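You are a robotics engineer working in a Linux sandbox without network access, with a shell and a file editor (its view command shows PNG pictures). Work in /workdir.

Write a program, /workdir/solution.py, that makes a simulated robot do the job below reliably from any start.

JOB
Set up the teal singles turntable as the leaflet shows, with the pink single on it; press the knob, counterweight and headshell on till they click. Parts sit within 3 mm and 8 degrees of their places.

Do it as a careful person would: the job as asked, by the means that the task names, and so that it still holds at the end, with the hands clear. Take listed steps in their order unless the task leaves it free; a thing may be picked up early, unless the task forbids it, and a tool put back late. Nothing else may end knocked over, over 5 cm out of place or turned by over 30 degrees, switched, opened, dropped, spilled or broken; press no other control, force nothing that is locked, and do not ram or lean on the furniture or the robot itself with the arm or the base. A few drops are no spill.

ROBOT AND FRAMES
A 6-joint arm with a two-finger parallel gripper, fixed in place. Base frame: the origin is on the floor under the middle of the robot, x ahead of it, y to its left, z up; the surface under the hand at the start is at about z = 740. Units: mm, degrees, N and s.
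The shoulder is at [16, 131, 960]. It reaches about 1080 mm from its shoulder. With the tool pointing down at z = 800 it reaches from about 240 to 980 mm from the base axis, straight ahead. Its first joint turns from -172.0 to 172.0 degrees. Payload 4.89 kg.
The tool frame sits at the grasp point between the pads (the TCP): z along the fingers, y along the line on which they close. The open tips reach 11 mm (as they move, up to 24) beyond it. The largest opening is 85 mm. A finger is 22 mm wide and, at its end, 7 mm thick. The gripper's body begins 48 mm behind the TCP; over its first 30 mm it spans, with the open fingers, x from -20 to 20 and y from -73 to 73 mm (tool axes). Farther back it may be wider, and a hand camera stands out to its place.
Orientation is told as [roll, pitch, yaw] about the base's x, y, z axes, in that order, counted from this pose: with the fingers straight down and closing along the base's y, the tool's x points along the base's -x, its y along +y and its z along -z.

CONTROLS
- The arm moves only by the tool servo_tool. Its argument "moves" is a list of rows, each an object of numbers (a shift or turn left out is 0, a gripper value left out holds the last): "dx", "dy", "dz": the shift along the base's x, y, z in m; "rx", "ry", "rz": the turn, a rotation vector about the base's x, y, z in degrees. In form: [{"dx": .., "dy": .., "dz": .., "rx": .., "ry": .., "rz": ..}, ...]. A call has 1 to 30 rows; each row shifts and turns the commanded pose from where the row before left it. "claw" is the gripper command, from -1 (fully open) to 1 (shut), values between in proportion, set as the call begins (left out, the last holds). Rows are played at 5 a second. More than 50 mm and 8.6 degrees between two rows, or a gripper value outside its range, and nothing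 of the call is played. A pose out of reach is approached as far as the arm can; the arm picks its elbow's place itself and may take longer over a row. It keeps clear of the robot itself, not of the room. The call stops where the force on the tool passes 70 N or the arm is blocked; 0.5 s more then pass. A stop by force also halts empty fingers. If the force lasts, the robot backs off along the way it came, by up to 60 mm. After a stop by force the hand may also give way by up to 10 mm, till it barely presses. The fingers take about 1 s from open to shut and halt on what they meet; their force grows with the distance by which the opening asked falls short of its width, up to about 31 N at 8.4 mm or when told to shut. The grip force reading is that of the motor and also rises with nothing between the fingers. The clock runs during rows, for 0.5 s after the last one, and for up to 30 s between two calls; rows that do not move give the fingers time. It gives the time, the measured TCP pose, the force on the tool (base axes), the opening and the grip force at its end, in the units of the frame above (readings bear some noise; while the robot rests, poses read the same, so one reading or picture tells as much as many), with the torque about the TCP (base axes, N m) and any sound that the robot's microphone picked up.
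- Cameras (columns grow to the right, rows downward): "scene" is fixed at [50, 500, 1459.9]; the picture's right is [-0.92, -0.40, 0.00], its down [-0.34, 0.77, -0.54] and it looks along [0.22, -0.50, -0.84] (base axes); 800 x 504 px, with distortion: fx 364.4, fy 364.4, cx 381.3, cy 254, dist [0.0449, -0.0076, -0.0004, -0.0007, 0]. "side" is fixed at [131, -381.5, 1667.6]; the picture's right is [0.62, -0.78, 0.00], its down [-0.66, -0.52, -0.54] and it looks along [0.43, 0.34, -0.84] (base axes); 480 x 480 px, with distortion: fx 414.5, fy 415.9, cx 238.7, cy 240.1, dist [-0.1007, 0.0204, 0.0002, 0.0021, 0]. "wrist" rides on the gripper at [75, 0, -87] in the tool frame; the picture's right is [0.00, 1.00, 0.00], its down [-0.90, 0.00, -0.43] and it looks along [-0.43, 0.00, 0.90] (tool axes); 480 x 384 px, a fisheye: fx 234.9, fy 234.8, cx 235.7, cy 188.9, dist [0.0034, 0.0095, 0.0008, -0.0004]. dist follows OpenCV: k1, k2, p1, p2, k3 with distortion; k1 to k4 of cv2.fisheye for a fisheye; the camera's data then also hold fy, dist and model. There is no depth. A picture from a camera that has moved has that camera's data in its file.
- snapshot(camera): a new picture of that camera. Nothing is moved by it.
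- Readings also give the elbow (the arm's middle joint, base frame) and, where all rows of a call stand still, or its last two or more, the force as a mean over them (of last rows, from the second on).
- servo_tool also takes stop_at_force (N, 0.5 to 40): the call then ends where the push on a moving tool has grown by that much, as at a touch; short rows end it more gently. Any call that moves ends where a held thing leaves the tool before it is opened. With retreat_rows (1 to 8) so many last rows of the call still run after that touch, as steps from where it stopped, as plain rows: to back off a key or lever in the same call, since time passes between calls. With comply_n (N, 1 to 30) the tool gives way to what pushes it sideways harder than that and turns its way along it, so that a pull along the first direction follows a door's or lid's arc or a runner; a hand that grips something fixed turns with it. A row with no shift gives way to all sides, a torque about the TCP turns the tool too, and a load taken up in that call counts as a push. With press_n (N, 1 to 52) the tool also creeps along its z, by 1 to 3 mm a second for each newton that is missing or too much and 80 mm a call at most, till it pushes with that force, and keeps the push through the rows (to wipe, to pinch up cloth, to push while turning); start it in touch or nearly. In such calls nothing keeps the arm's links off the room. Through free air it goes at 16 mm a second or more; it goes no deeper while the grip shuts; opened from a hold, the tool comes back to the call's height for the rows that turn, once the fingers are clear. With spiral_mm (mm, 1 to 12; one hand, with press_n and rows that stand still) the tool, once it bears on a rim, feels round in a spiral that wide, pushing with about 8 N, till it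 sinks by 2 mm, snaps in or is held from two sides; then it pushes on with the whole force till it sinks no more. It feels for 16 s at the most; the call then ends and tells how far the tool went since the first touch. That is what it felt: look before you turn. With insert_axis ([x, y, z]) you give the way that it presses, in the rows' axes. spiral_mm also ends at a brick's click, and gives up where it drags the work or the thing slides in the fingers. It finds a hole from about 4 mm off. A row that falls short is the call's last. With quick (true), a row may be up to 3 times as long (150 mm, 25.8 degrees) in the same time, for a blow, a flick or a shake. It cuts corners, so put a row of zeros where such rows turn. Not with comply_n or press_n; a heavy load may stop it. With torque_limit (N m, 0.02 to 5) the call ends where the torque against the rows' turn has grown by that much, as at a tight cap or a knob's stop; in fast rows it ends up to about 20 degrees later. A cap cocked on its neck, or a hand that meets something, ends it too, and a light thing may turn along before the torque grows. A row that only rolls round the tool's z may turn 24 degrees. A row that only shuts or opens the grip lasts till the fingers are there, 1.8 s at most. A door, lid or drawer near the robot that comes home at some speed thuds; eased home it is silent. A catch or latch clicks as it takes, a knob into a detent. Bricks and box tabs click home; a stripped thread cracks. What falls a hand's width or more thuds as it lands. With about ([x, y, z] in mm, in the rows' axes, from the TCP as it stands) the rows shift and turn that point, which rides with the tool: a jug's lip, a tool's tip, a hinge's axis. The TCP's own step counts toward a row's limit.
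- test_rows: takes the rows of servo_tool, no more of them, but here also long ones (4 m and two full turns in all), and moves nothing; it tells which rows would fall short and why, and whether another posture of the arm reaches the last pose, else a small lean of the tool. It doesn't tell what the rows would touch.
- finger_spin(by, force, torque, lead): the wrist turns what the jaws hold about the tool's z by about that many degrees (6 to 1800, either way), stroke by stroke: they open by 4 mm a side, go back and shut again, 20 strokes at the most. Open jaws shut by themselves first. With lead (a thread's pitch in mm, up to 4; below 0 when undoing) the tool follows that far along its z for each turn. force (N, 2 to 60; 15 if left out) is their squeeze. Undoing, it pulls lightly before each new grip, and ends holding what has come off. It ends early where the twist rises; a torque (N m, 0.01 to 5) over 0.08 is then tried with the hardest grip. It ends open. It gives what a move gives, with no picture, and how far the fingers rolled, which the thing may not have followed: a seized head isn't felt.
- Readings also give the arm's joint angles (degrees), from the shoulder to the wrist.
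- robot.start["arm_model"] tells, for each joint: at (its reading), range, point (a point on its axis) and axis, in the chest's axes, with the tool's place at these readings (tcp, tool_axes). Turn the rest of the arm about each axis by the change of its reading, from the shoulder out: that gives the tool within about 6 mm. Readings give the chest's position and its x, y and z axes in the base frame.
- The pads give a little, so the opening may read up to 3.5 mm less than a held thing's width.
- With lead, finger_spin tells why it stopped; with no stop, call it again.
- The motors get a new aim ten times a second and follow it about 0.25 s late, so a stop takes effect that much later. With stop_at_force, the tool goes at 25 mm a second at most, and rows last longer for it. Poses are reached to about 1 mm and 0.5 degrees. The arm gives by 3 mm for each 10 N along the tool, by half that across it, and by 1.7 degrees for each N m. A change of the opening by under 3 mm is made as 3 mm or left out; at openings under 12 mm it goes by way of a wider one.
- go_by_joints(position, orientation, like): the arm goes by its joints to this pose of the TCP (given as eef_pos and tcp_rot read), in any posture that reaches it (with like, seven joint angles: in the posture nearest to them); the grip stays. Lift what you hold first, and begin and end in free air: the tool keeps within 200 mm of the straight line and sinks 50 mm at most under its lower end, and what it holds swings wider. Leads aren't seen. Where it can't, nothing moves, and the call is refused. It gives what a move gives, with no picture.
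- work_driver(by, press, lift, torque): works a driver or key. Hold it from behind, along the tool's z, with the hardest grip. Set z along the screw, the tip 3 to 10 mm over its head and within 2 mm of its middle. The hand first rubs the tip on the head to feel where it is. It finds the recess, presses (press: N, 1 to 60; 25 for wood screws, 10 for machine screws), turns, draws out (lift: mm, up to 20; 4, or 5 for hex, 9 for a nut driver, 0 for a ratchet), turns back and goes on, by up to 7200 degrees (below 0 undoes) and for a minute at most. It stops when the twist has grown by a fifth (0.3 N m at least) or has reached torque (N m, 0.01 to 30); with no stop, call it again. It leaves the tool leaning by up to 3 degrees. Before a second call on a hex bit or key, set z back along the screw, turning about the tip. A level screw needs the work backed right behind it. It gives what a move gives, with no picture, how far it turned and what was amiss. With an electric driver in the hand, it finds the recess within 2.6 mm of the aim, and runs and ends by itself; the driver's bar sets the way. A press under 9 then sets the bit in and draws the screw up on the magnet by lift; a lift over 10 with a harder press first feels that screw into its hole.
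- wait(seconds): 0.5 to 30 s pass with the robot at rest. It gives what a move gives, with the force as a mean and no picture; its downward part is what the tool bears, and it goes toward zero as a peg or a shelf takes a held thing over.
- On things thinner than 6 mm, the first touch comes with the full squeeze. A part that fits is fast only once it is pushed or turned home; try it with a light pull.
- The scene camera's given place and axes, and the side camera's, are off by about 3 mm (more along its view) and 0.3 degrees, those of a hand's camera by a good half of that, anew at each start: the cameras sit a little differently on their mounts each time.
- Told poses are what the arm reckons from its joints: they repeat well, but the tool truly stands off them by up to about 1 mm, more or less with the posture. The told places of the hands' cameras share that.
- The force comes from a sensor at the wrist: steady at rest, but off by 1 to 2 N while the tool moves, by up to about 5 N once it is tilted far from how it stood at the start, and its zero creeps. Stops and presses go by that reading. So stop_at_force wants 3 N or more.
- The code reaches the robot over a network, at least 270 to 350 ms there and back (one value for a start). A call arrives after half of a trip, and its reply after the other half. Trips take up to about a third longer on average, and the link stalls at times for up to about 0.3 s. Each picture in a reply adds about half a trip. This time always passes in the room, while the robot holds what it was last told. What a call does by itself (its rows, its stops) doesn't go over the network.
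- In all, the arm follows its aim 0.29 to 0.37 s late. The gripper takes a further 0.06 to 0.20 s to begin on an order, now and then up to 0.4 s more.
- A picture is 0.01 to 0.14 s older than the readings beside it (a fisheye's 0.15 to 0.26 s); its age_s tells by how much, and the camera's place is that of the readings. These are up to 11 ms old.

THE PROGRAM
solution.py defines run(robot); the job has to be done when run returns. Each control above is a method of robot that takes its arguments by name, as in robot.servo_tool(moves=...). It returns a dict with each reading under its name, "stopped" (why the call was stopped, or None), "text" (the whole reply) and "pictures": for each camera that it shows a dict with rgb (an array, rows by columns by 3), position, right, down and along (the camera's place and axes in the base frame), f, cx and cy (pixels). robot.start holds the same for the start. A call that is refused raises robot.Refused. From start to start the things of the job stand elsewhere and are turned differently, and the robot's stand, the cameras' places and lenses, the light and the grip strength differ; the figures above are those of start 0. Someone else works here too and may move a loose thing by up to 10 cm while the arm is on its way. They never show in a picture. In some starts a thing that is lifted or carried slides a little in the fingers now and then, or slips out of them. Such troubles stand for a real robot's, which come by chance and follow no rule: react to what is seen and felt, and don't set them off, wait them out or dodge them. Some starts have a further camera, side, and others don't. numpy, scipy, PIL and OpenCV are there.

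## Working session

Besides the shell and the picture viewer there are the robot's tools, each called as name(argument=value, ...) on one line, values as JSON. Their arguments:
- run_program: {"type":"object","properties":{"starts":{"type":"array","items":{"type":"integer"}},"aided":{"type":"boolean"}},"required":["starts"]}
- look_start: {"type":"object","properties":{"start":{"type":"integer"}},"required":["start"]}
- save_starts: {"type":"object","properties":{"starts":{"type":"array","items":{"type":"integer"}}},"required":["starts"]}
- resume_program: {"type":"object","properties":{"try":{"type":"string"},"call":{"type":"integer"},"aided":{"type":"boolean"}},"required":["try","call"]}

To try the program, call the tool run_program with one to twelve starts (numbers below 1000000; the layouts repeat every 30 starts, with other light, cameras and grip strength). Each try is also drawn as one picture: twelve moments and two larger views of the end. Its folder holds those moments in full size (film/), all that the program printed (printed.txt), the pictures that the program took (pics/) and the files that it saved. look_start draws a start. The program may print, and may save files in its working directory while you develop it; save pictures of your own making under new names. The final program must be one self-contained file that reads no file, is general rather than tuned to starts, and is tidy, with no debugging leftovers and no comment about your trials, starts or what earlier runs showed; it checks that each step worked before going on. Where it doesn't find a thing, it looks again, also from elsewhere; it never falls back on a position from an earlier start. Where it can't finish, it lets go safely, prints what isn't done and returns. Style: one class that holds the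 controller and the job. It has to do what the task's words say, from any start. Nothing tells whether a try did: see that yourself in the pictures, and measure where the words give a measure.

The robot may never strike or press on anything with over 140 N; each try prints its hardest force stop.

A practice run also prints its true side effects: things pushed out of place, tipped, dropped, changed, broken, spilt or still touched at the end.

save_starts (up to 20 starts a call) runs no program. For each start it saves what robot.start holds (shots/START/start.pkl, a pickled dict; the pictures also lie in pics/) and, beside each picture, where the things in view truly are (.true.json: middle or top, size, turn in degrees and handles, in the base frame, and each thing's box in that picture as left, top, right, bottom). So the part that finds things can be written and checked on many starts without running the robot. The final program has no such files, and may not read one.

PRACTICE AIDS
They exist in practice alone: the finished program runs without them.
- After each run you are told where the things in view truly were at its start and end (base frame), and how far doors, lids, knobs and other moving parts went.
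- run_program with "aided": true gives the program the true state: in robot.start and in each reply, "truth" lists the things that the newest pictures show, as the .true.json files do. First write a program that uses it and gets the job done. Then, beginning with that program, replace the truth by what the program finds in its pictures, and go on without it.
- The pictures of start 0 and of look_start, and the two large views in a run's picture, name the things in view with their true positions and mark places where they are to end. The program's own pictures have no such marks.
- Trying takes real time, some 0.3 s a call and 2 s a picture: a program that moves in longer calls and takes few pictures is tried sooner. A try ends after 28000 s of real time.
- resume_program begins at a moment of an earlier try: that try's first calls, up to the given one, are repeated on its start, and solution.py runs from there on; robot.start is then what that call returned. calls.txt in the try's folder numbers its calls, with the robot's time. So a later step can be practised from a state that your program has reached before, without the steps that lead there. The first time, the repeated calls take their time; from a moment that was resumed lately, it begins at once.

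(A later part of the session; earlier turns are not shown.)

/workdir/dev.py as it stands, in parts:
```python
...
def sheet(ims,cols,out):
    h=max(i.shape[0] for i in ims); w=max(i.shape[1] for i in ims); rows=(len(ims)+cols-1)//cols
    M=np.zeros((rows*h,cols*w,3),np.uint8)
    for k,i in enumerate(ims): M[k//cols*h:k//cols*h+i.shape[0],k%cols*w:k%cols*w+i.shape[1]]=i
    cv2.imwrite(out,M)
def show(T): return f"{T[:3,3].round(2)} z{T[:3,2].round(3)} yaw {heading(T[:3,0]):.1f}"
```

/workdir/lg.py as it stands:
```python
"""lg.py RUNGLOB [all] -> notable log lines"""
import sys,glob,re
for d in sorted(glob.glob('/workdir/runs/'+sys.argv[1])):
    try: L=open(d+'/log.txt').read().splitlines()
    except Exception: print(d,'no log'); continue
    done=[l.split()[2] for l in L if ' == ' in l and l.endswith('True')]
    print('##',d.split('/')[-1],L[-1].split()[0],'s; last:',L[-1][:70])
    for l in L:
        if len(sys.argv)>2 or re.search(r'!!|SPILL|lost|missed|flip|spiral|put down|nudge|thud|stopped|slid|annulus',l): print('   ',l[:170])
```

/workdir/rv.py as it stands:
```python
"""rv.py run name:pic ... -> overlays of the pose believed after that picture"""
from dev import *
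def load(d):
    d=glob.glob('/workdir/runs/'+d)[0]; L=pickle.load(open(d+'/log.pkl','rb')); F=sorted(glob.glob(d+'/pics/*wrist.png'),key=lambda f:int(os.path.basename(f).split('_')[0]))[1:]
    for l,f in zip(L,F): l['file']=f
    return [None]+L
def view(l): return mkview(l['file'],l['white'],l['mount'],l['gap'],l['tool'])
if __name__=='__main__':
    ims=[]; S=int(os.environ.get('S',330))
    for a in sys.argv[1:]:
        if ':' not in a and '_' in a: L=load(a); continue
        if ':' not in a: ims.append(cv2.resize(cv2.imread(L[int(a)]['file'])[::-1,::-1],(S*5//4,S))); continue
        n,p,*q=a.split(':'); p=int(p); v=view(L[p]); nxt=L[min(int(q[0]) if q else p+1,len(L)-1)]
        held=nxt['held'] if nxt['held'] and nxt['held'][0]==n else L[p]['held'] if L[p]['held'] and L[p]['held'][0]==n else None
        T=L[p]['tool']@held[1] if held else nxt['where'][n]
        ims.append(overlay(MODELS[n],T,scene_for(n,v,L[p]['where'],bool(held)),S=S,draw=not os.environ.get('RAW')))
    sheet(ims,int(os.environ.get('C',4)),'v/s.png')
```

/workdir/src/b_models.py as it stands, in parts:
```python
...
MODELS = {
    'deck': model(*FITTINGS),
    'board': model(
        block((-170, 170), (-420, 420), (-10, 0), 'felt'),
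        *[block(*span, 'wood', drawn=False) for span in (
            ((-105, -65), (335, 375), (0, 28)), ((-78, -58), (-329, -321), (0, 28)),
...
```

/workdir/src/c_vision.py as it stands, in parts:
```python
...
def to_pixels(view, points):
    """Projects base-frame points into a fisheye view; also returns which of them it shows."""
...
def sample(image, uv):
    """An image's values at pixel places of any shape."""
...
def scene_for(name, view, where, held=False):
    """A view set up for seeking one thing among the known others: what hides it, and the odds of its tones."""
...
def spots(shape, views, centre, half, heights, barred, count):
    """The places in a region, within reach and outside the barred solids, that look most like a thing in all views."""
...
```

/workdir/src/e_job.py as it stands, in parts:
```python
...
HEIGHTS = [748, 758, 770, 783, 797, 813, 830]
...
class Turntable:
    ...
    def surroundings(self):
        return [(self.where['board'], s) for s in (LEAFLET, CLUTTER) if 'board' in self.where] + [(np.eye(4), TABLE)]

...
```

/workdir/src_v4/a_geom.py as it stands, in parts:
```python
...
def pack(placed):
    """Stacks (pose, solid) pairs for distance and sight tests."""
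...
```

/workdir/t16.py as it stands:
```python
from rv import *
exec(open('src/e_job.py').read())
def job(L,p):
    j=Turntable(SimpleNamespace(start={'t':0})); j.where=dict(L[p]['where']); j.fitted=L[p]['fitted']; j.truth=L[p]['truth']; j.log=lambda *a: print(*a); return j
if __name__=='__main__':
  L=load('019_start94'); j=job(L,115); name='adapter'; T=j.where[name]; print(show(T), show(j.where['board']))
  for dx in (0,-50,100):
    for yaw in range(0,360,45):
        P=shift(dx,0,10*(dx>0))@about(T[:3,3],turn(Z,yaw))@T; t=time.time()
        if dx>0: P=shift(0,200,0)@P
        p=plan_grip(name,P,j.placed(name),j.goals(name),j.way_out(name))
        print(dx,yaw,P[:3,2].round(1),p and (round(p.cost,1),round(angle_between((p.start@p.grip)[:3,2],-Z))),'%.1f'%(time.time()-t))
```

run_program(starts=[200,201,202,203,204,205,206,207,208,209,210,211])

```text
start 200: the program ran to its end; ended at 838 s after 347 calls; force stops 0; side effects: none; picture: runs/021_start200/film.png
truly, at the start (base frame, mm): singles turntable middle [790.0, -100.0, 794.0], turned -90.0 degrees; spindle hub middle [725.0, 255.0, 782.0], turned -90.0 degrees; drive wheel middle [613.0, 187.0, 745.0], turned 140.0 degrees; small platter middle [870.0, 185.0, 758.0], turned -82.0 degrees; centre adapter middle [733.0, 74.0, 756.0], turned 101.0 degrees; pink vinyl single middle [872.0, -400.0, 796.0], turned -90.0 degrees; short tonearm middle [776.0, -527.0, 759.0], turned 21.0 degrees; red headshell middle [680.0, -404.0, 758.0], turned -10.0 degrees; tonearm counterweight middle [682.0, -305.0, 763.0], turned 0.0 degrees; cream speed knob middle [700.0, -552.0, 748.0], turned 39.0 degrees; beige felt board middle [810.0, -100.0, 770.0], turned -90.0 degrees
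truly, at the end (base frame, mm): singles turntable middle [790.0, -100.0, 794.0], turned -90.0 degrees; drive wheel middle [845.0, -59.0, 795.0], turned 126.0 degrees; small platter middle [791.0, -60.0, 802.0], turned -90.0 degrees; centre adapter middle [790.0, -60.0, 816.0], turned 40.0 degrees; pink vinyl single middle [790.0, -60.0, 811.0], turned -90.0 degrees; short tonearm middle [798.0, -195.0, 822.0], turned -89.0 degrees; red headshell middle [710.0, -196.0, 829.0], turned -89.0 degrees; tonearm counterweight middle [869.0, -194.0, 833.0], turned 91.0 degrees; cream speed knob middle [704.0, -158.0, 798.0], turned 84.0 degrees; beige felt board middle [810.0, -100.0, 770.0], turned -90.0 degrees; turntable leaflet middle [1106.0, -178.0, 873.0], turned -92.0 degrees

start 201: the program ran to its end; ended at 884 s after 384 calls; force stops 0; side effects: none; picture: runs/021_start201/film.png
truly, at the start (base frame, mm): singles turntable middle [740.0, 100.0, 794.0], turned -90.0 degrees; spindle hub middle [676.0, 543.0, 761.0], turned 125.0 degrees; drive wheel middle [586.0, 387.0, 753.0], turned -111.0 degrees; small platter middle [820.0, 385.0, 758.0], turned -82.0 degrees; centre adapter middle [586.0, 304.0, 755.0], turned 117.0 degrees; pink vinyl single middle [822.0, -200.0, 796.0], turned -90.0 degrees; short tonearm middle [594.0, -135.0, 762.0], turned 0.0 degrees; red headshell middle [630.0, -204.0, 758.0], turned -10.0 degrees; tonearm counterweight middle [632.0, -105.0, 763.0], turned 0.0 degrees; cream speed knob middle [580.0, -230.0, 753.0], turned 61.0 degrees
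truly, at the end (base frame, mm): singles turntable middle [740.0, 101.0, 794.0], turned -90.0 degrees; spindle hub middle [740.0, 142.0, 796.0], turned 71.0 degrees; drive wheel middle [795.0, 142.0, 795.0], turned -107.0 degrees; small platter middle [740.0, 142.0, 802.0], turned -90.0 degrees; centre adapter middle [739.0, 141.0, 816.0], turned 135.0 degrees; pink vinyl single middle [739.0, 141.0, 811.0], turned -70.0 degrees; short tonearm middle [748.0, 6.0, 822.0], turned -90.0 degrees; red headshell middle [659.0, 6.0, 829.0], turned -90.0 degrees; tonearm counterweight middle [819.0, 7.0, 833.0], turned 91.0 degrees; cream speed knob middle [654.0, 43.0, 798.0], turned 42.0 degrees; beige felt board middle [760.0, 100.0, 770.0], turned -90.0 degrees; turntable leaflet middle [1049.0, 76.0, 873.0], turned -90.0 degrees

start 202: the program ran to its end; ended at 794 s after 332 calls; force stops 0; side effects: none; picture: runs/021_start202/film.png
truly, at the start (base frame, mm): singles turntable middle [731.0, 26.0, 794.0], turned -99.0 degrees; spindle hub middle [624.0, 425.0, 768.0], turned -172.0 degrees; drive wheel middle [615.0, 280.0, 755.0], turned -90.0 degrees; small platter middle [770.0, 285.0, 758.0], turned -82.0 degrees; centre adapter middle [551.0, 234.0, 756.0], turned 48.0 degrees; pink vinyl single middle [772.0, -300.0, 796.0], turned -90.0 degrees; short tonearm middle [686.0, -474.0, 752.0], turned 42.0 degrees; red headshell middle [580.0, -304.0, 758.0], turned -10.0 degrees; tonearm counterweight middle [582.0, -205.0, 763.0], turned 0.0 degrees; cream speed knob middle [579.0, -247.0, 758.0], turned -21.0 degrees; beige felt board middle [710.0, 0.0, 770.0], turned -90.0 degrees
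truly, at the end (base frame, mm): singles turntable middle [731.0, 26.0, 794.0], turned -99.0 degrees; spindle hub middle [737.0, 66.0, 796.0], turned 158.0 degrees; drive wheel middle [792.0, 58.0, 795.0], turned -110.0 degrees; small platter middle [738.0, 66.0, 802.0], turned -99.0 degrees; centre adapter middle [737.0, 66.0, 816.0], turned 44.0 degrees; pink vinyl single middle [737.0, 66.0, 811.0], turned -91.0 degrees; short tonearm middle [724.0, -69.0, 822.0], turned -98.0 degrees; red headshell middle [637.0, -57.0, 829.0], turned -98.0 degrees; tonearm counterweight middle [795.0, -79.0, 833.0], turned 82.0 degrees; cream speed knob middle [637.0, -18.0, 798.0], turned -23.0 degrees; beige felt board middle [710.0, 0.0, 770.0], turned -90.0 degrees; turntable leaflet middle [995.0, -14.0, 873.0], turned -91.0 degrees

start 203: the program ran to its end; ended at 782 s after 333 calls; force stops 0; side effects: none; picture: runs/021_start203/film.png
truly, at the start (base frame, mm): singles turntable middle [735.0, -56.0, 794.0], turned -89.0 degrees; spindle hub middle [631.0, 404.0, 778.0], turned 47.0 degrees; drive wheel middle [542.0, 376.0, 755.0], turned -15.0 degrees; small platter middle [770.0, 285.0, 758.0], turned -82.0 degrees; centre adapter middle [561.0, 212.0, 756.0], turned -142.0 degrees; pink vinyl single middle [772.0, -300.0, 796.0], turned -90.0 degrees; short tonearm middle [506.0, -446.0, 752.0], turned -99.0 degrees; red headshell middle [580.0, -304.0, 758.0], turned -10.0 degrees; tonearm counterweight middle [582.0, -205.0, 763.0], turned 0.0 degrees; cream speed knob middle [521.0, -377.0, 748.0], turned -108.0 degrees
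truly, at the end (base frame, mm): singles turntable middle [735.0, -56.0, 794.0], turned -89.0 degrees; spindle hub middle [734.0, -16.0, 796.0], turned 17.0 degrees; drive wheel middle [789.0, -15.0, 795.0], turned -45.0 degrees; small platter middle [734.0, -16.0, 802.0], turned -89.0 degrees; centre adapter middle [733.0, -16.0, 816.0], turned -159.0 degrees; pink vinyl single middle [733.0, -16.0, 811.0], turned -70.0 degrees; short tonearm middle [744.0, -151.0, 822.0], turned -89.0 degrees; red headshell middle [656.0, -152.0, 829.0], turned -89.0 degrees; tonearm counterweight middle [816.0, -150.0, 833.0], turned 93.0 degrees; cream speed knob middle [650.0, -116.0, 798.0], turned -120.0 degrees; beige felt board middle [710.0, 0.0, 770.0], turned -90.0 degrees; turntable leaflet middle [997.0, 19.0, 873.0], turned -90.0 degrees

start 204: the program ran to its end; ended at 853 s after 341 calls; force stops 0; side effects: none; picture: runs/021_start204/film.png
truly, at the start (base frame, mm): singles turntable middle [795.0, -53.0, 794.0], turned -2.0 degrees; spindle hub middle [725.0, 355.0, 782.0], turned -90.0 degrees; drive wheel middle [714.0, 426.0, 752.0], turned -8.0 degrees; small platter middle [870.0, 285.0, 758.0], turned -82.0 degrees; centre adapter middle [662.0, 119.0, 756.0], turned -173.0 degrees; pink vinyl single middle [872.0, -300.0, 796.0], turned -90.0 degrees; short tonearm middle [775.0, -441.0, 752.0], turned 101.0 degrees; red headshell middle [680.0, -304.0, 758.0], turned -10.0 degrees; tonearm counterweight middle [682.0, -205.0, 763.0], turned 0.0 degrees; cream speed knob middle [616.0, -277.0, 751.0], turned -89.0 degrees
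truly, at the end (base frame, mm): singles turntable middle [795.0, -53.0, 794.0], turned -2.0 degrees; spindle hub middle [755.0, -52.0, 796.0], turned -122.0 degrees; drive wheel middle [756.0, 3.0, 795.0], turned -141.0 degrees; small platter middle [756.0, -52.0, 802.0], turned 178.0 degrees; centre adapter middle [755.0, -51.0, 816.0], turned -176.0 degrees; pink vinyl single middle [755.0, -51.0, 811.0], turned -90.0 degrees; short tonearm middle [890.0, -48.0, 822.0], turned -2.0 degrees; red headshell middle [887.0, -136.0, 829.0], turned -2.0 degrees; tonearm counterweight middle [892.0, 24.0, 833.0], turned 178.0 degrees; cream speed knob middle [851.0, -140.0, 798.0], turned 154.0 degrees; beige felt board middle [810.0, 0.0, 770.0], turned -90.0 degrees; turntable leaflet middle [1104.0, 51.0, 873.0], turned -90.0 degrees

start 205: the program ran to its end; ended at 922 s after 391 calls; force stops 0; side effects: none; picture: runs/021_start205/film.png
truly, at the start (base frame, mm): singles turntable middle [790.0, 50.0, 794.0], turned -90.0 degrees; spindle hub middle [728.0, 452.0, 771.0], turned 15.0 degrees; drive wheel middle [659.0, 391.0, 755.0], turned -67.0 degrees; small platter middle [870.0, 335.0, 758.0], turned -82.0 degrees; centre adapter middle [635.0, 224.0, 755.0], turned 136.0 degrees; pink vinyl single middle [872.0, -250.0, 796.0], turned -90.0 degrees; short tonearm middle [626.0, -411.0, 752.0], turned 4.0 degrees; red headshell middle [680.0, -254.0, 758.0], turned -10.0 degrees; tonearm counterweight middle [682.0, -155.0, 763.0], turned 0.0 degrees; cream speed knob middle [631.0, -266.0, 753.0], turned 11.0 degrees
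truly, at the end (base frame, mm): singles turntable middle [790.0, 50.0, 794.0], turned -90.0 degrees; spindle hub middle [790.0, 90.0, 796.0], turned -56.0 degrees; drive wheel middle [845.0, 90.0, 795.0], turned -104.0 degrees; small platter middle [790.0, 90.0, 802.0], turned -90.0 degrees; centre adapter middle [790.0, 90.0, 816.0], turned 155.0 degrees; pink vinyl single middle [789.0, 91.0, 811.0], turned -71.0 degrees; short tonearm middle [798.0, -45.0, 822.0], turned -89.0 degrees; red headshell middle [709.0, -46.0, 829.0], turned -89.0 degrees; tonearm counterweight middle [869.0, -45.0, 833.0], turned 91.0 degrees; cream speed knob middle [704.0, -8.0, 798.0], turned 10.0 degrees; beige felt board middle [810.0, 50.0, 770.0], turned -90.0 degrees; turntable leaflet middle [1111.0, -24.0, 873.0], turned -89.0 degrees

start 206: the program ran to its end; ended at 785 s after 328 calls; force stops 0; side effects: none; picture: runs/021_start206/film.png
truly, at the start (base frame, mm): singles turntable middle [767.0, -23.0, 794.0], turned -179.0 degrees; spindle hub middle [682.0, 354.0, 771.0], turned 20.0 degrees; drive wheel middle [611.0, 293.0, 755.0], turned 75.0 degrees; small platter middle [820.0, 235.0, 758.0], turned -82.0 degrees; centre adapter middle [611.0, 143.0, 756.0], turned 87.0 degrees; pink vinyl single middle [822.0, -350.0, 796.0], turned -90.0 degrees; short tonearm middle [710.0, -335.0, 762.0], turned -177.0 degrees; red headshell middle [630.0, -354.0, 758.0], turned -10.0 degrees; tonearm counterweight middle [632.0, -255.0, 763.0], turned 0.0 degrees; cream speed knob middle [578.0, -399.0, 753.0], turned -44.0 degrees; beige felt board middle [760.0, -50.0, 770.0], turned -90.0 degrees
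truly, at the end (base frame, mm): singles turntable middle [767.0, -23.0, 794.0], turned -179.0 degrees; drive wheel middle [809.0, -77.0, 795.0], turned -14.0 degrees; small platter middle [807.0, -22.0, 802.0], turned -179.0 degrees; centre adapter middle [807.0, -22.0, 816.0], turned 74.0 degrees; pink vinyl single middle [807.0, -23.0, 811.0], turned -60.0 degrees; short tonearm middle [672.0, -33.0, 822.0], turned -178.0 degrees; red headshell middle [669.0, 55.0, 829.0], turned -178.0 degrees; tonearm counterweight middle [674.0, -104.0, 833.0], turned -179.0 degrees; cream speed knob middle [707.0, 62.0, 798.0], turned -27.0 degrees; beige felt board middle [760.0, -50.0, 770.0], turned -90.0 degrees; turntable leaflet middle [1062.0, -89.0, 873.0], turned -89.0 degrees

start 207: the program ran to its end; ended at 761 s after 319 calls; force stops 0; side effects: none; picture: runs/021_start207/film.png
truly, at the start (base frame, mm): singles turntable middle [703.0, 45.0, 794.0], turned 151.0 degrees; spindle hub middle [625.0, 405.0, 782.0], turned -90.0 degrees; drive wheel middle [550.0, 435.0, 755.0], turned 24.0 degrees; small platter middle [770.0, 335.0, 758.0], turned -82.0 degrees; centre adapter middle [529.0, 274.0, 753.0], turned 99.0 degrees; pink vinyl single middle [772.0, -250.0, 796.0], turned -90.0 degrees; short tonearm middle [647.0, -209.0, 762.0], turned 176.0 degrees; red headshell middle [580.0, -254.0, 758.0], turned -10.0 degrees; tonearm counterweight middle [582.0, -155.0, 763.0], turned 0.0 degrees; cream speed knob middle [518.0, -269.0, 748.0], turned 39.0 degrees
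truly, at the end (base frame, mm): singles turntable middle [703.0, 45.0, 794.0], turned 151.0 degrees; spindle hub middle [738.0, 25.0, 796.0], turned -116.0 degrees; drive wheel middle [711.0, -23.0, 795.0], turned -13.0 degrees; small platter middle [738.0, 25.0, 802.0], turned -29.0 degrees; centre adapter middle [738.0, 25.0, 816.0], turned 99.0 degrees; pink vinyl single middle [738.0, 25.0, 811.0], turned -70.0 degrees; short tonearm middle [616.0, 85.0, 822.0], turned 151.0 degrees; red headshell middle [658.0, 162.0, 829.0], turned 151.0 degrees; tonearm counterweight middle [582.0, 22.0, 833.0], turned -29.0 degrees; cream speed knob middle [694.0, 148.0, 798.0], turned 58.0 degrees; beige felt board middle [710.0, 50.0, 770.0], turned -90.0 degrees; turntable leaflet middle [1003.0, 61.0, 873.0], turned -88.0 degrees

start 208: the program ran to its end; ended at 811 s after 352 calls; force stops 0; side effects: none; picture: runs/021_start208/film.png
truly, at the start (base frame, mm): singles turntable middle [886.0, 43.0, 794.0], turned 84.0 degrees; spindle hub middle [809.0, 473.0, 768.0], turned 93.0 degrees; drive wheel middle [717.0, 358.0, 755.0], turned 173.0 degrees; small platter middle [913.0, 328.0, 758.0], turned -82.0 degrees; centre adapter middle [687.0, 89.0, 756.0], turned 33.0 degrees; pink vinyl single middle [910.0, -257.0, 796.0], turned -90.0 degrees; short tonearm middle [610.0, -378.0, 752.0], turned -69.0 degrees; red headshell middle [718.0, -259.0, 758.0], turned -10.0 degrees; tonearm counterweight middle [721.0, -161.0, 763.0], turned 0.0 degrees; cream speed knob middle [742.0, -392.0, 748.0], turned 159.0 degrees
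truly, at the end (base frame, mm): singles turntable middle [886.0, 43.0, 794.0], turned 84.0 degrees; spindle hub middle [881.0, 3.0, 796.0], turned 57.0 degrees; drive wheel middle [827.0, 9.0, 795.0], turned 137.0 degrees; small platter middle [882.0, 3.0, 802.0], turned -96.0 degrees; centre adapter middle [881.0, 4.0, 816.0], turned 13.0 degrees; pink vinyl single middle [881.0, 4.0, 811.0], turned -111.0 degrees; short tonearm middle [888.0, 138.0, 822.0], turned 84.0 degrees; red headshell middle [976.0, 129.0, 829.0], turned 84.0 degrees; tonearm counterweight middle [817.0, 146.0, 833.0], turned -96.0 degrees; cream speed knob middle [977.0, 92.0, 798.0], turned -102.0 degrees; beige felt board middle [851.0, 43.0, 770.0], turned -90.0 degrees; turntable leaflet middle [1164.0, 71.0, 873.0], turned -91.0 degrees

start 209: the program ran to its end; ended at 926 s after 387 calls; force stops 0; side effects: none; picture: runs/021_start209/film.png
truly, at the start (base frame, mm): singles turntable middle [685.0, -50.0, 794.0], turned -90.0 degrees; spindle hub middle [632.0, 367.0, 778.0], turned -11.0 degrees; drive wheel middle [558.0, 224.0, 755.0], turned 179.0 degrees; small platter middle [768.0, 234.0, 758.0], turned -82.0 degrees; centre adapter middle [578.0, 147.0, 756.0], turned -150.0 degrees; pink vinyl single middle [765.0, -351.0, 796.0], turned -90.0 degrees; short tonearm middle [635.0, -337.0, 770.0], turned 0.0 degrees; red headshell middle [572.0, -353.0, 758.0], turned -10.0 degrees; tonearm counterweight middle [575.0, -254.0, 763.0], turned 0.0 degrees; cream speed knob middle [517.0, -360.0, 751.0], turned 90.0 degrees
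truly, at the end (base frame, mm): singles turntable middle [685.0, -50.0, 794.0], turned -91.0 degrees; spindle hub middle [686.0, -10.0, 796.0], turned 25.0 degrees; drive wheel middle [740.0, -10.0, 795.0], turned 157.0 degrees; small platter middle [686.0, -10.0, 802.0], turned -90.0 degrees; centre adapter middle [685.0, -10.0, 816.0], turned -164.0 degrees; pink vinyl single middle [685.0, -10.0, 811.0], turned -101.0 degrees; short tonearm middle [692.0, -145.0, 822.0], turned -90.0 degrees; red headshell middle [603.0, -146.0, 829.0], turned -90.0 degrees; tonearm counterweight middle [763.0, -145.0, 833.0], turned 90.0 degrees; cream speed knob middle [599.0, -107.0, 798.0], turned -56.0 degrees; beige felt board middle [705.0, -50.0, 770.0], turned -90.0 degrees; turntable leaflet middle [1016.0, 40.0, 873.0], turned -90.0 degrees

start 210: the program ran to its end; ended at 773 s after 324 calls; force stops 0; side effects: none; picture: runs/021_start210/film.png
truly, at the start (base frame, mm): singles turntable middle [718.0, 38.0, 794.0], turned -5.0 degrees; spindle hub middle [625.0, 405.0, 782.0], turned -90.0 degrees; drive wheel middle [618.0, 463.0, 755.0], turned -141.0 degrees; small platter middle [770.0, 335.0, 758.0], turned -82.0 degrees; centre adapter middle [572.0, 212.0, 756.0], turned -32.0 degrees; pink vinyl single middle [772.0, -250.0, 796.0], turned -90.0 degrees; short tonearm middle [609.0, -393.0, 752.0], turned 98.0 degrees; red headshell middle [580.0, -254.0, 758.0], turned -10.0 degrees; tonearm counterweight middle [582.0, -155.0, 763.0], turned 0.0 degrees; cream speed knob middle [511.0, -304.0, 748.0], turned -46.0 degrees
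truly, at the end (base frame, mm): singles turntable middle [718.0, 38.0, 794.0], turned -5.0 degrees; spindle hub middle [678.0, 42.0, 796.0], turned -117.0 degrees; drive wheel middle [683.0, 96.0, 795.0], turned -133.0 degrees; small platter middle [678.0, 42.0, 802.0], turned -5.0 degrees; centre adapter middle [678.0, 41.0, 816.0], turned -37.0 degrees; pink vinyl single middle [678.0, 41.0, 811.0], turned -61.0 degrees; short tonearm middle [814.0, 38.0, 822.0], turned -4.0 degrees; red headshell middle [807.0, -50.0, 829.0], turned -4.0 degrees; tonearm counterweight middle [819.0, 109.0, 833.0], turned 176.0 degrees; cream speed knob middle [769.0, -52.0, 798.0], turned -31.0 degrees; beige felt board middle [710.0, 50.0, 770.0], turned -90.0 degrees; turntable leaflet middle [1007.0, 25.0, 873.0], turned -93.0 degrees

start 211: the program ran to its end; ended at 797 s after 323 calls; force stops 0; side effects: none; picture: runs/021_start211/film.png
truly, at the start (base frame, mm): singles turntable middle [753.0, 47.0, 794.0], turned 177.0 degrees; spindle hub middle [697.0, 545.0, 763.0], turned -15.0 degrees; drive wheel middle [560.0, 342.0, 745.0], turned -80.0 degrees; small platter middle [820.0, 385.0, 758.0], turned -82.0 degrees; centre adapter middle [586.0, 208.0, 755.0], turned 58.0 degrees; pink vinyl single middle [822.0, -200.0, 796.0], turned -90.0 degrees; short tonearm middle [678.0, -154.0, 762.0], turned -177.0 degrees; red headshell middle [630.0, -204.0, 758.0], turned -10.0 degrees; tonearm counterweight middle [632.0, -105.0, 763.0], turned 0.0 degrees; cream speed knob middle [692.0, -281.0, 758.0], turned 41.0 degrees
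truly, at the end (base frame, mm): singles turntable middle [753.0, 47.0, 794.0], turned 177.0 degrees; spindle hub middle [793.0, 45.0, 796.0], turned -74.0 degrees; drive wheel middle [790.0, -10.0, 795.0], turned -38.0 degrees; small platter middle [793.0, 46.0, 802.0], turned -4.0 degrees; centre adapter middle [793.0, 45.0, 816.0], turned 42.0 degrees; pink vinyl single middle [793.0, 45.0, 811.0], turned -69.0 degrees; short tonearm middle [657.0, 44.0, 822.0], turned 178.0 degrees; red headshell middle [661.0, 132.0, 829.0], turned 178.0 degrees; tonearm counterweight middle [655.0, -27.0, 833.0], turned -2.0 degrees; cream speed knob middle [699.0, 136.0, 798.0], turned 84.0 degrees; beige felt board middle [760.0, 100.0, 770.0], turned -90.0 degrees; turntable leaflet middle [1059.0, 118.0, 873.0], turned -89.0 degrees
```

```bash
cd /workdir; python lg.py '021*'; cat runs/021*/printed.txt | head; ls runs/021_start200
```

```text
## 021_start200 830 s; last: 830   refit weight p90 by [ 0.5 -0.1 -0. ] [ 0.  -0.1 -0. ] t-0.43 e0.
    360     stopped in row 3: it sank and bears again, or is held from two sides; the commanded pose is now the measured one 21.6
    360   spiral
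    591   missed
    782 nudge 0.1092056949980762 [0.53 0.85 0.  ]
## 021_start201 876 s; last: 876   refit weight p113 by [ 0.4  0.  -0.2] [-0.  0.  0.] t-0.55 e0.53
    205   spiral
## 021_start202 787 s; last: 787   refit weight p89 by [ 0.3 -0.2 -0. ] [-0. -0. -0.] t-0.61 e0.54 
    120     stopped in row 3: it sank and bears again, or is held from two sides; the commanded pose is now the measured one 29.9
    120   spiral
## 021_start203 774 s; last: 774   refit weight p89 by [0.2 0.  0.1] [-0.   0.1  0.2] t-0.51 e0.52 
## 021_start204 845 s; last: 845   refit weight p89 by [0.  0.4 0.1] [ 0. -0.  0.] t-0.24 e0.48 sh0
## 021_start205 914 s; last: 914   refit weight p109 by [ 0.3 -0.1 -0. ] [ 0.  -0.1  0. ] t-0.51 e0
    190   slid
    676     stopped in row 10: the held thing left the tool; the commanded pose is now the measured one 0.0
    676 lost at [ 773. -133.  788.]
    676 !! the weight slipped out of the fingers
    871 nudge 0.8014328799431283 [ 0.8 -0.6  0. ]
## 021_start206 777 s; last: 777   refit weight p89 by [-0.2 -0.3 -0.1] [-0. -0.  0.] t0.00 e0.48 s
## 021_start207 753 s; last: 753   refit weight p86 by [-0.3 -0.3 -0.1] [-0.1  0.1 -0.2] t0.06 e0.4
## 021_start208 804 s; last: 804   refit weight p92 by [-0.3 -0.   0.3] [-0.  -0.1 -0.1] t0.10 e0.4
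    191     stopped in row 3: it sank and bears again, or is held from two sides; the commanded pose is now the measured one 6.7
    191   spiral
    760 nudge 0.6848879617912598 [ 0.77 -0.64  0.  ]
## 021_start209 918 s; last: 918   refit weight p103 by [ 0.4 -0.1 -0. ] [ 0.  -0.1 -0. ] t-0.42 e0
    180 !! the hub is not between the fingers
    267 put down hub [465. 340. 758.] [0.64 0.37 0.67]
## 021_start210 765 s; last: 765   refit weight p86 by [-0.1  0.3  0. ] [ 0. -0.  0.] t-0.19 e0.46 
## 021_start211 789 s; last: 789   refit weight p86 by [-0.1 -0.3  0.1] [-0.1  0.   0. ] t0.05 e0.4
    374     stopped in row 3: it sank and bears again, or is held from two sides; the commanded pose is now the measured one 22.0
    374   spiral
calls.txt
film
film.png
log.pkl
log.txt
pics
printed.txt
solution.py
```

View /workdir/runs/021_start209/film.png

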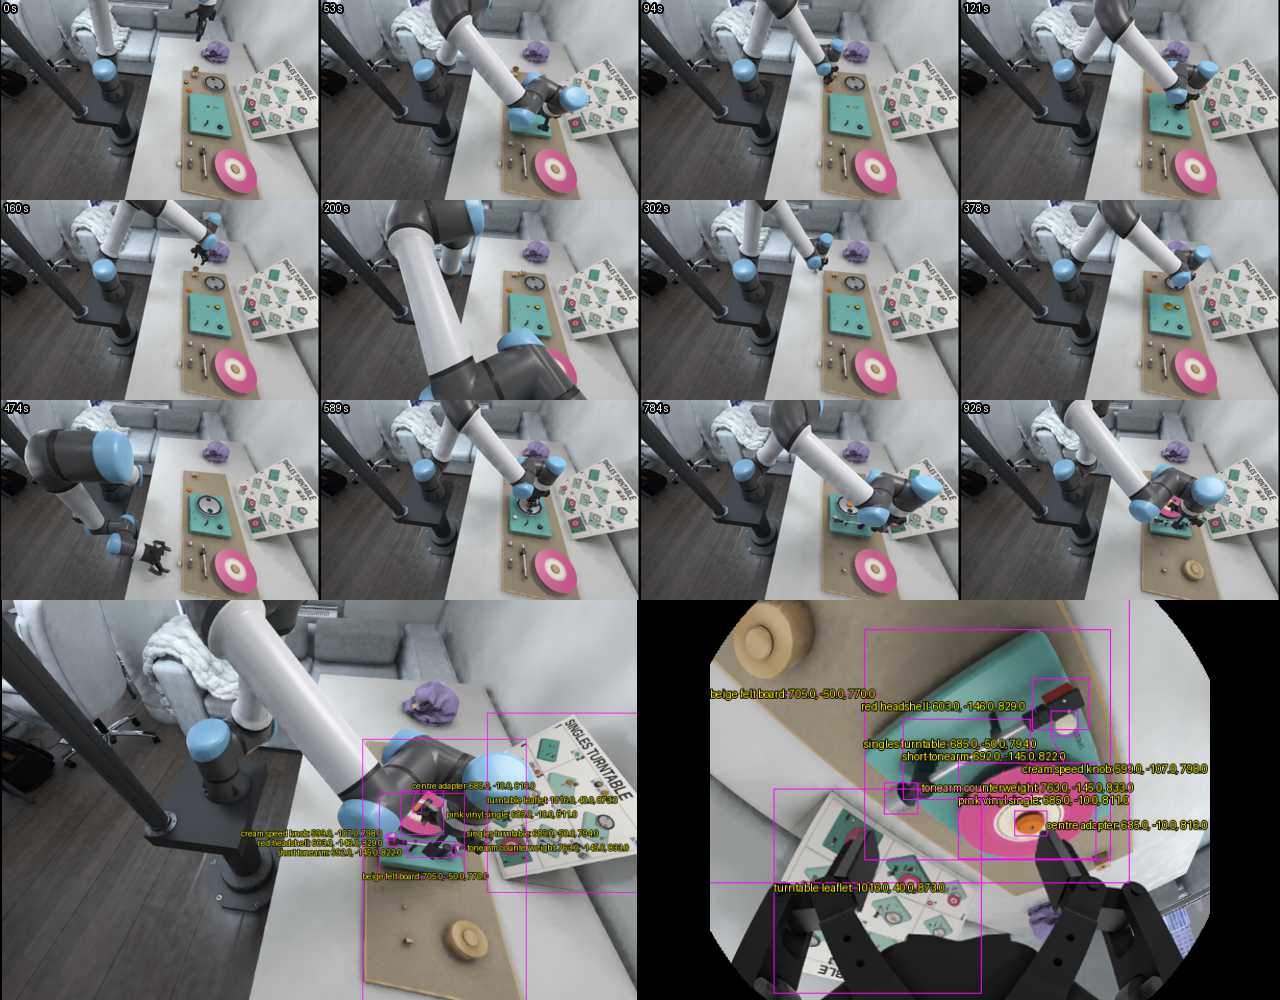

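```bash
cd /workdir && awk '$1>120 && $1<400' runs/021_start201/log.txt | cut -c1-160 | head -48; echo; awk '$1>135 && $1<345' runs/021_start209/log.txt | cut -c1-160
```

```text
128   confirm base p18 by [ 0.7  0.1 -0. ] [ 0.  0. -0.] e0.63 n542
128   wheel p18 at [795.5 140.1 794.4] tilt 180 s2.6 t0.27 e0.60 1.0/0.63 1.0/0.67 1.0/0.63 
128 == wheel [-0.3  0.3  9.3] True
138   hub p21 at [676.2 543.  761.1] tilt 47 s2.0 t0.45 e0.43 1.0/0.54 1.0/0.32 1.0/0.50 
138 == hub [-399.9  -63.6  -34.1] False
138 plan hub 1.6 w6.8 tilt 29
154   refit hub p22 by [-0.  -1.1  0. ] [ 0.  0. -0.] t0.63 e0.44 sh1.00
164   gap 6.8 for 6.8 force [-1.0, 0.3, -0.2]
177   hold hub p23 by [-0.1  0.   0.4] [ 0.  -1.1 -0. ] s0.38 t0.16 e0.32 sh0.77 
177   loose hub p23 by [-1.3 -0.   1.8] [ 0.1 -3.5 -0. ] s0.59 t0.17 e0.42 sh0.76 
177   confirm base p23 by [-0.1  0.1 -0. ] [ 0.  -0.  -0.1] e0.65 n247
186   short 24.7 off [ 0.  -0.5 24.7] [-1.5, -0.2, -0.5]
205   spiral
205   short 0.1 off [-1.8  1.4  0.1] [1.2, 1.3, 7.7]
222   confirm base p26 by [-0.   1.3  0. ] [ 0.  -0.   0.1] e0.59 n732
222   hub p26 at [740.  141.5 796.5] tilt 0 s2.6 t0.37 e0.55 1.0/0.57 1.0/0.61 1.0/0.58 
222 == hub [-0.4 -0.1  0.6] True
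236   platter p29 at [820.1 384.9 757.5] tilt 0 s3.3 t0.73 e0.62 1.0/0.69 1.0/0.63 1.0/0.65 
236 == platter [-243.6   80.2  -45. ] False
236 plan platter 0.5 w55 tilt 0
249   refit platter p30 by [-0.3 -0.1  0. ] [-0. -0. -0.] t0.74 e0.59 sh0.92
260   gap 54.8 for 55 force [-0.5, -1.2, 2.6]
270   hold platter p31 by [ 0.8 -0.  -0.5] [ 0.1  0.1 -0.1] s0.81 t0.64 e0.51 sh0.86 
270   loose platter p31 by [ 0.8 -0.  -0.8] [ 0.  0. -0.] s0.82 t0.64 e0.53 sh0.86 
270   confirm base p31 by [-0.3  0.1  0. ] [-0.  -0.  -0.1] e0.59 n152
284   short -0.6 off [ 0.1  0.4 -0.6] [0.1, 0.4, -1.8]
284   short -0.6 off [ 0.1  0.4 -0.6] [0.1, 0.4, -1.8]
300   confirm base p34 by [ 0.4  0.1 -0. ] [ 0. -0. -0.] e0.48 n553
300   platter p34 at [740.7 141.5 801.3] tilt 0 s3.2 t0.67 e0.62 1.0/0.66 1.0/0.68 1.0/0.66 
300 == platter [-0.2  0.5 -0.7] True
317   knob p37 at [ 580.  -230.1  751.9] tilt 34 s3.0 t0.73 e0.56 1.0/0.58 1.0/0.62 1.0/0.58 
317 == knob [273.5 -69.7 -43.9] False
317 plan knob 1.7 w22 tilt 24
324   refit knob p38 by [-0.1 -0.2  0. ] [0. 0. 0.] t0.80 e0.55 sh1.00
332   gap 22.0 for 22 force [-0.9, 0.0, 0.4]
342   hold knob p39 by [-0.2 -0.1 -0.1] [0.  0.3 0. ] s0.72 t0.66 e0.36 sh1.00 
342   loose knob p39 by [ 2.9 -0.1 -1.5] [  0.  -17.5   0. ] s0.76 t0.69 e0.42 sh1.00 
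342   confirm base p39 by [-0.5  0.6  0. ] [ 0. -0.  0.] e0.62 n106
352   short 0.7 off [ 0.  -0.5  0.7] [-0.7, 0.4, 5.0]
352   short 0.7 off [ 0.  -0.5  0.7] [-0.7, 0.4, 5.0]
353   short 0.6 off [ 0.2 -0.5  0.6] [-1.3, 0.5, 7.9]
354   short 0.5 off [ 0.2 -0.5  0.5] [-3.1, 0.5, 12.7]
356   short 0.4 off [ 0.3 -0.4  0.4] [-3.8, 0.6, 15.2]
358     heard: snap 22.0
375   confirm base p42 by [ 0.5 -0.4  0. ] [-0.  -0.   0.1] e0.60 n1234
375   refit knob p42 by [-0.2  0.  -0.1] [ 0.  -0.1 -0. ] t0.66 e0.56 sh1.00
375   refit knob p42 by [-0.  0.  0.] [ 0.  -0.1 -0. ] t0.66 e0.56 sh1.00
386   adapter p45 at [586.  303.9 754.3] tilt 30 s3.5 t0.60 e0.58 1.0/0.68 1.0/0.58 1.0/0.58 

138   confirm base p18 by [ 0.3 -0.   0. ] [ 0.  0. -0.] e0.60 n603
138   wheel p18 at [739.7  -9.7 794.6] tilt 0 s2.5 t0.09 e0.63 1.0/0.67 1.0/0.68 1.0/0.67 
138 == wheel [-0.2 -0.4 -0.5] True
152   hub p21 at [631.5 367.9 778.7] tilt 1 s2.8 t0.66 e0.51 1.0/0.53 1.0/0.50 1.0/0.59 
152 == hub [-376.9  -56.7  -17.7] False
152 plan hub 0.6 w6.8 tilt 1
162   refit hub p22 by [-0.3 -0.2 -0. ] [-0. -0.  0.] t0.68 e0.41 sh0.96
173   gap 0.0 for 6.8 force [-0.2, 0.3, 0.4]
180 !! the hub is not between the fingers
200   hub p27 at [684.9 328.8 770.6] tilt 136 s2.4 t0.49 e0.48 1.0/0.72 0.8/0.48 1.0/0.36 0.0/0.00 0.0/0.00 
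221   confirm base p31 by [0. 0. 0.] [ 0.  0. -0.] e0.57 n1419
235   hub p34 at [685.  328.5 770.7] tilt 136 s2.5 t0.51 e0.49 1.0/0.40 1.0/0.52 1.0/0.65 
235 == hub [-339.6   -5.5  -17.9] False
235 plan hub 3.4 w49.4 tilt 57
257   refit hub p35 by [-0.8  0.5 -0. ] [ 0.  -0.   0.1] t0.07 e0.29 sh1.00
265   gap 49.7 for 49.4 force [-0.3, 3.2, -2.0]
267 put down hub [465. 340. 758.] [0.64 0.37 0.67]
309   hub p38 at [467.6 341.9 761.5] tilt 47 s1.4 t0.22 e0.37 1.0/0.38 1.0/0.42 1.0/0.38 
309 == hub [-347.9 -223.3  -33.6] False
309 plan hub 1.4 w6.8 tilt 37
319   refit hub p39 by [-0.6 -0.2 -0. ] [-0.  0.  0.] t0.55 e0.45 sh1.00
330   gap 6.8 for 6.8 force [0.5, 1.3, -2.7]
343   hold hub p40 by [-0.7  0.2 -0. ] [ 0.1 -0.3 -0. ] s0.47 t0.27 e0.34 sh0.67 
343   loose hub p40 by [-1.4  0.2  0.4] [ 0.1 -3.8 -0. ] s0.49 t0.27 e0.35 sh0.66 
343   confirm base p40 by [ 0.1 -0.  -0. ] [ 0.  -0.  -0.1] e0.59 n212
```

```bash
cd /workdir && awk '$2+0>150 && $2+0<182' runs/021_start209/calls.txt | cut -c1-200 | head -30; sed -n 1,5p runs/021_start209/calls.txt | cut -c1-200; python rv.py 021_start209 hub:21:22 22 27 hub:33:35; awk '$1>400' runs/021_start201/log.txt | grep -E "==|plan|!!| at " | cut -c1-150
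```

```text
58 152.0 s servo_tool
59 152.4 s snapshot
60 160.0 s servo_tool
61 162.2 s servo_tool
62 162.5 s snapshot
63 164.2 s servo_tool
64 167.2 s servo_tool
65 168.6 s servo_tool
66 170.0 s servo_tool
67 171.4 s servo_tool
68 173.0 s servo_tool
69 174.6 s servo_tool
70 176.3 s servo_tool
71 178.0 s servo_tool
72 180.2 s servo_tool
1 2.5 s servo_tool
2 2.9 s snapshot
3 7.0 s servo_tool
4 7.3 s snapshot
5 9.9 s servo_tool
438   adapter p50 at [740.1 141.6 815.7] tilt 0 s3.6 t0.68 e0.60 1.0/0.57 1.0/0.64 1.0/0.69 
438 == adapter [-0.3 -0.1 -0.5] True
452   tonearm p53 at [ 594.3 -135.   761.8] tilt 13 s3.7 t0.66 e0.49 1.0/0.47 1.0/0.54 1.0/0.54 
452 == tonearm [  95.8 -196.1  -49.1] False
452 plan tonearm 1.1 w21.0 tilt 3
515   tonearm p58 at [748.3   6.1 821.4] tilt 0 s2.5 t0.05 e0.49 0.9/0.50 1.0/0.54 0.9/0.53 
515 == tonearm [-0.2  0.  -0.1] True
528   headshell p61 at [ 629.9 -204.8  758. ] tilt 2 s2.4 t0.70 e0.48 1.0/0.57 1.0/0.51 1.0/0.46 
528 == headshell [195.4 -44.5 -71. ] False
528 plan headshell 0.5 w15.8 tilt 2
587   weight p69 at [ 631.9 -105.5  762.5] tilt 90 s2.2 t0.56 e0.44 1.0/0.47 1.0/0.40 1.0/0.52 
587 == weight [ 110.    70.  -188.8] False
587 plan weight 0.6 w25.6 tilt 1
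661   single p77 at [528.1 425.9 782.6] tilt 34 s0.1 t-0.83 e0.30 0.4/0.01 0.9/0.56 0.5/0.23 
675   single p80 at [382.  413.6 806.8] tilt 54 s-0.0 t-0.90 e0.32 0.6/0.01 0.5/0.07 1.0/0.69 
687   single p83 at [333.1 548.9 782.6] tilt 26 s-1.4 t-0.72 e0.03 0.8/0.04 0.9/0.02 0.7/0.03 
704   single p88 at [418.3 431.6 808.5] tilt 52 s-0.0 t-0.22 e0.00 0.1/0.00 0.0/0.00 0.0/0.00 0.0/0.00 0.0/0.00 
719   single p91 at [350.8 569.4 776.7] tilt 24 s-1.4 t-0.64 e0.03 1.0/0.05 0.9/0.03 0.8/0.00 
782   single p101 at [ 822.2 -200.5  795.4] tilt 0 s5.2 t0.82 e0.74 0.0/0.00 0.0/0.00 0.0/0.00 0.0/0.00 0.4/0.70 0.0/0.00 1.0/0.75 1.0/0.82 1.0/0.83 0
795   single p104 at [ 822.3 -200.4  795.3] tilt 0 s4.0 t0.86 e0.73 1.0/0.78 1.0/0.76 1.0/0.79 
795 == single [341.6  82.6 -15.2] False
795 plan single [(-10, 14, -1, 90), (10, 3, -1, 90)]
866   single p110 at [739.3 141.2 810.4] tilt 0 s3.8 t0.79 e0.75 1.0/0.81 1.0/0.79 1.0/0.81 
866 == single [ 0.1 -0.5 -0.6] True
```

View /workdir/v/s.png

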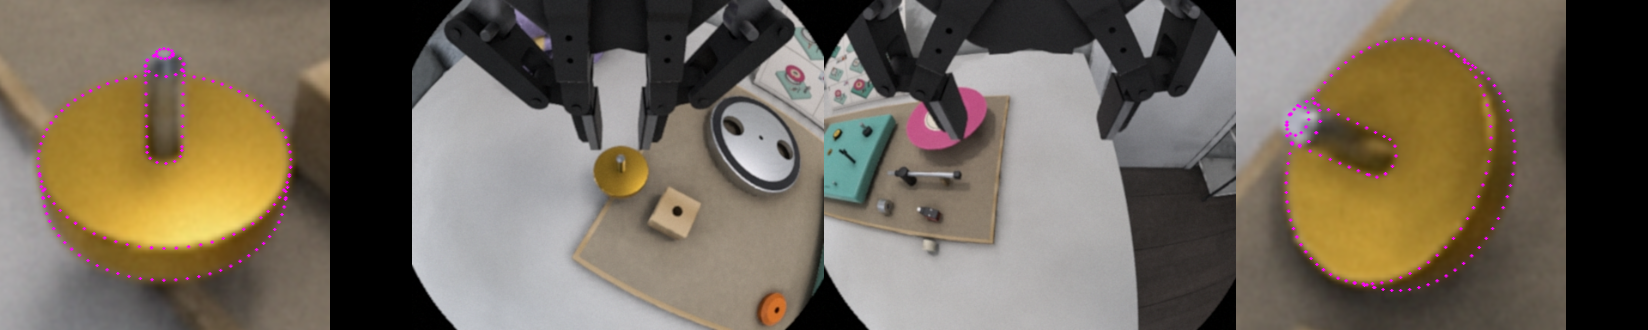

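```bash
cd /workdir && head -14 runs/021_start201/log.txt | cut -c1-150; cat > t23.py <<'E'
from t16 import *
ims=[]
L=load('021_start201'); name='single'
W={k:L[7]['where'][k] for k in ('board','base')}
vs=[view({**L[p],'white':L[7]['white']}) for p in range(2,7)]
sc=[scene_for(name,v,W) for v in vs]
for v,s in list(zip(vs,sc))[1:]:
    ims.append(cv2.resize(v.rgb[::-1,::-1,::-1],(400,320)))
for v,s in list(zip(vs,sc))[1:]:
    o=s.odds[MODELS[name].telling].max(0)
    ims.append(cv2.resize(np.dstack([((o+1)*127).astype(np.uint8)]*3)[::-1,::-1],(400,320)))
j=job(L,7)
pl=spots(MODELS[name],sc,W['board'][:2,3]-(20,0),(350,530),HEIGHTS,pack(j.surroundings()),3); print(pl, show(W['board']), L[7]['white'])
uv,sh=to_pixels(vs[3],np.array([[822-60,-200,797],[822,-260,797],[822,-140,797],[822-32,-200,797]])); print(sample(vs[3].colour,uv),sh)
sheet(ims,4,'v/s.png')
E
python t23.py
```

```text
3   board p1 at [759.3  99.  770. ] tilt 0 s0.3 t0.07 e0.35 1.0/0.42 
18   base p6 at [740.5  98.2 792.6] tilt 0 s3.6 t0.76 e0.42 0.8/0.45 0.9/0.45 0.9/0.47 0.8/0.48 0.6/0.32 
18   single p6 at [408.6 546.3 779.2] tilt 25 s-0.3 t-0.52 e0.00 0.0/0.00 0.0/0.00 0.0/0.00 0.3/0.00 0.1/0.00 
18   platter p6 at [819.8 383.1 756.3] tilt 0 s2.8 t0.67 e0.56 0.0/0.00 1.0/0.63 0.7/0.58 1.0/0.60 0.4/0.49 
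18 mount [-0.05  0.47 -0.72] [-0.27 -0.03 -0.04]
18   adapter p6 at [587.9 302.3 754.3] tilt 32 s4.9 t0.67 e0.59 0.0/0.00 1.0/0.62 1.0/0.65 1.0/0.57 1.0/0.64 
18   hub p6 at [678.  540.8 760.9] tilt 131 s1.6 t0.26 e0.40 0.0/0.00 0.0/0.00 1.0/0.42 1.0/0.35 1.0/0.49 
18   tonearm p6 at [ 595.7 -136.8  761.2] tilt 14 s3.3 t0.42 e0.47 1.0/0.56 1.0/0.46 1.0/0.49 0.3/0.48 0.0/0.00 
18   wheel p6 at [587.5 385.5 752.5] tilt 142 s2.6 t0.20 e0.61 0.0/0.00 0.0/0.00 1.0/0.66 1.0/0.70 1.0/0.61 
18   headshell p6 at [ 631.4 -206.6  758.1] tilt 0 s1.9 t0.55 e0.43 1.0/0.46 1.0/0.44 1.0/0.48 0.0/0.00 0.0/0.00 
18   knob p6 at [ 581.7 -231.9  751.9] tilt 34 s2.4 t0.32 e0.57 1.0/0.56 1.0/0.65 1.0/0.59 0.0/0.00 0.0/0.00 
18   weight p6 at [ 633.5 -107.   762.2] tilt 90 s1.5 t0.12 e0.38 1.0/0.36 1.0/0.47 1.0/0.40 0.7/0.36 0.0/0.00 
62 mount [ 1.08 -0.83 -1.32] [-0.17  0.1  -0.11]
62   confirm base p10 by [-0.  0.  0.] [ 0.1 -0.   0. ] e0.62 n1182
[array([450.42, 501.1 , 797.  ]), array([ 785.84, -184.32,  813.  ]), array([800.42, 384.43, 783.  ])] [762.09  97.77 749.7 ] z[-0.  0.  1.] yaw -0.1 [202.19 225.43 238.72]
[[-0.31  0.05  0.67]
 [ 0.01  0.07  0.07]
 [-0.33  0.05  0.62]
 [ 0.05  0.08  0.01]] [False False  True False]
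```

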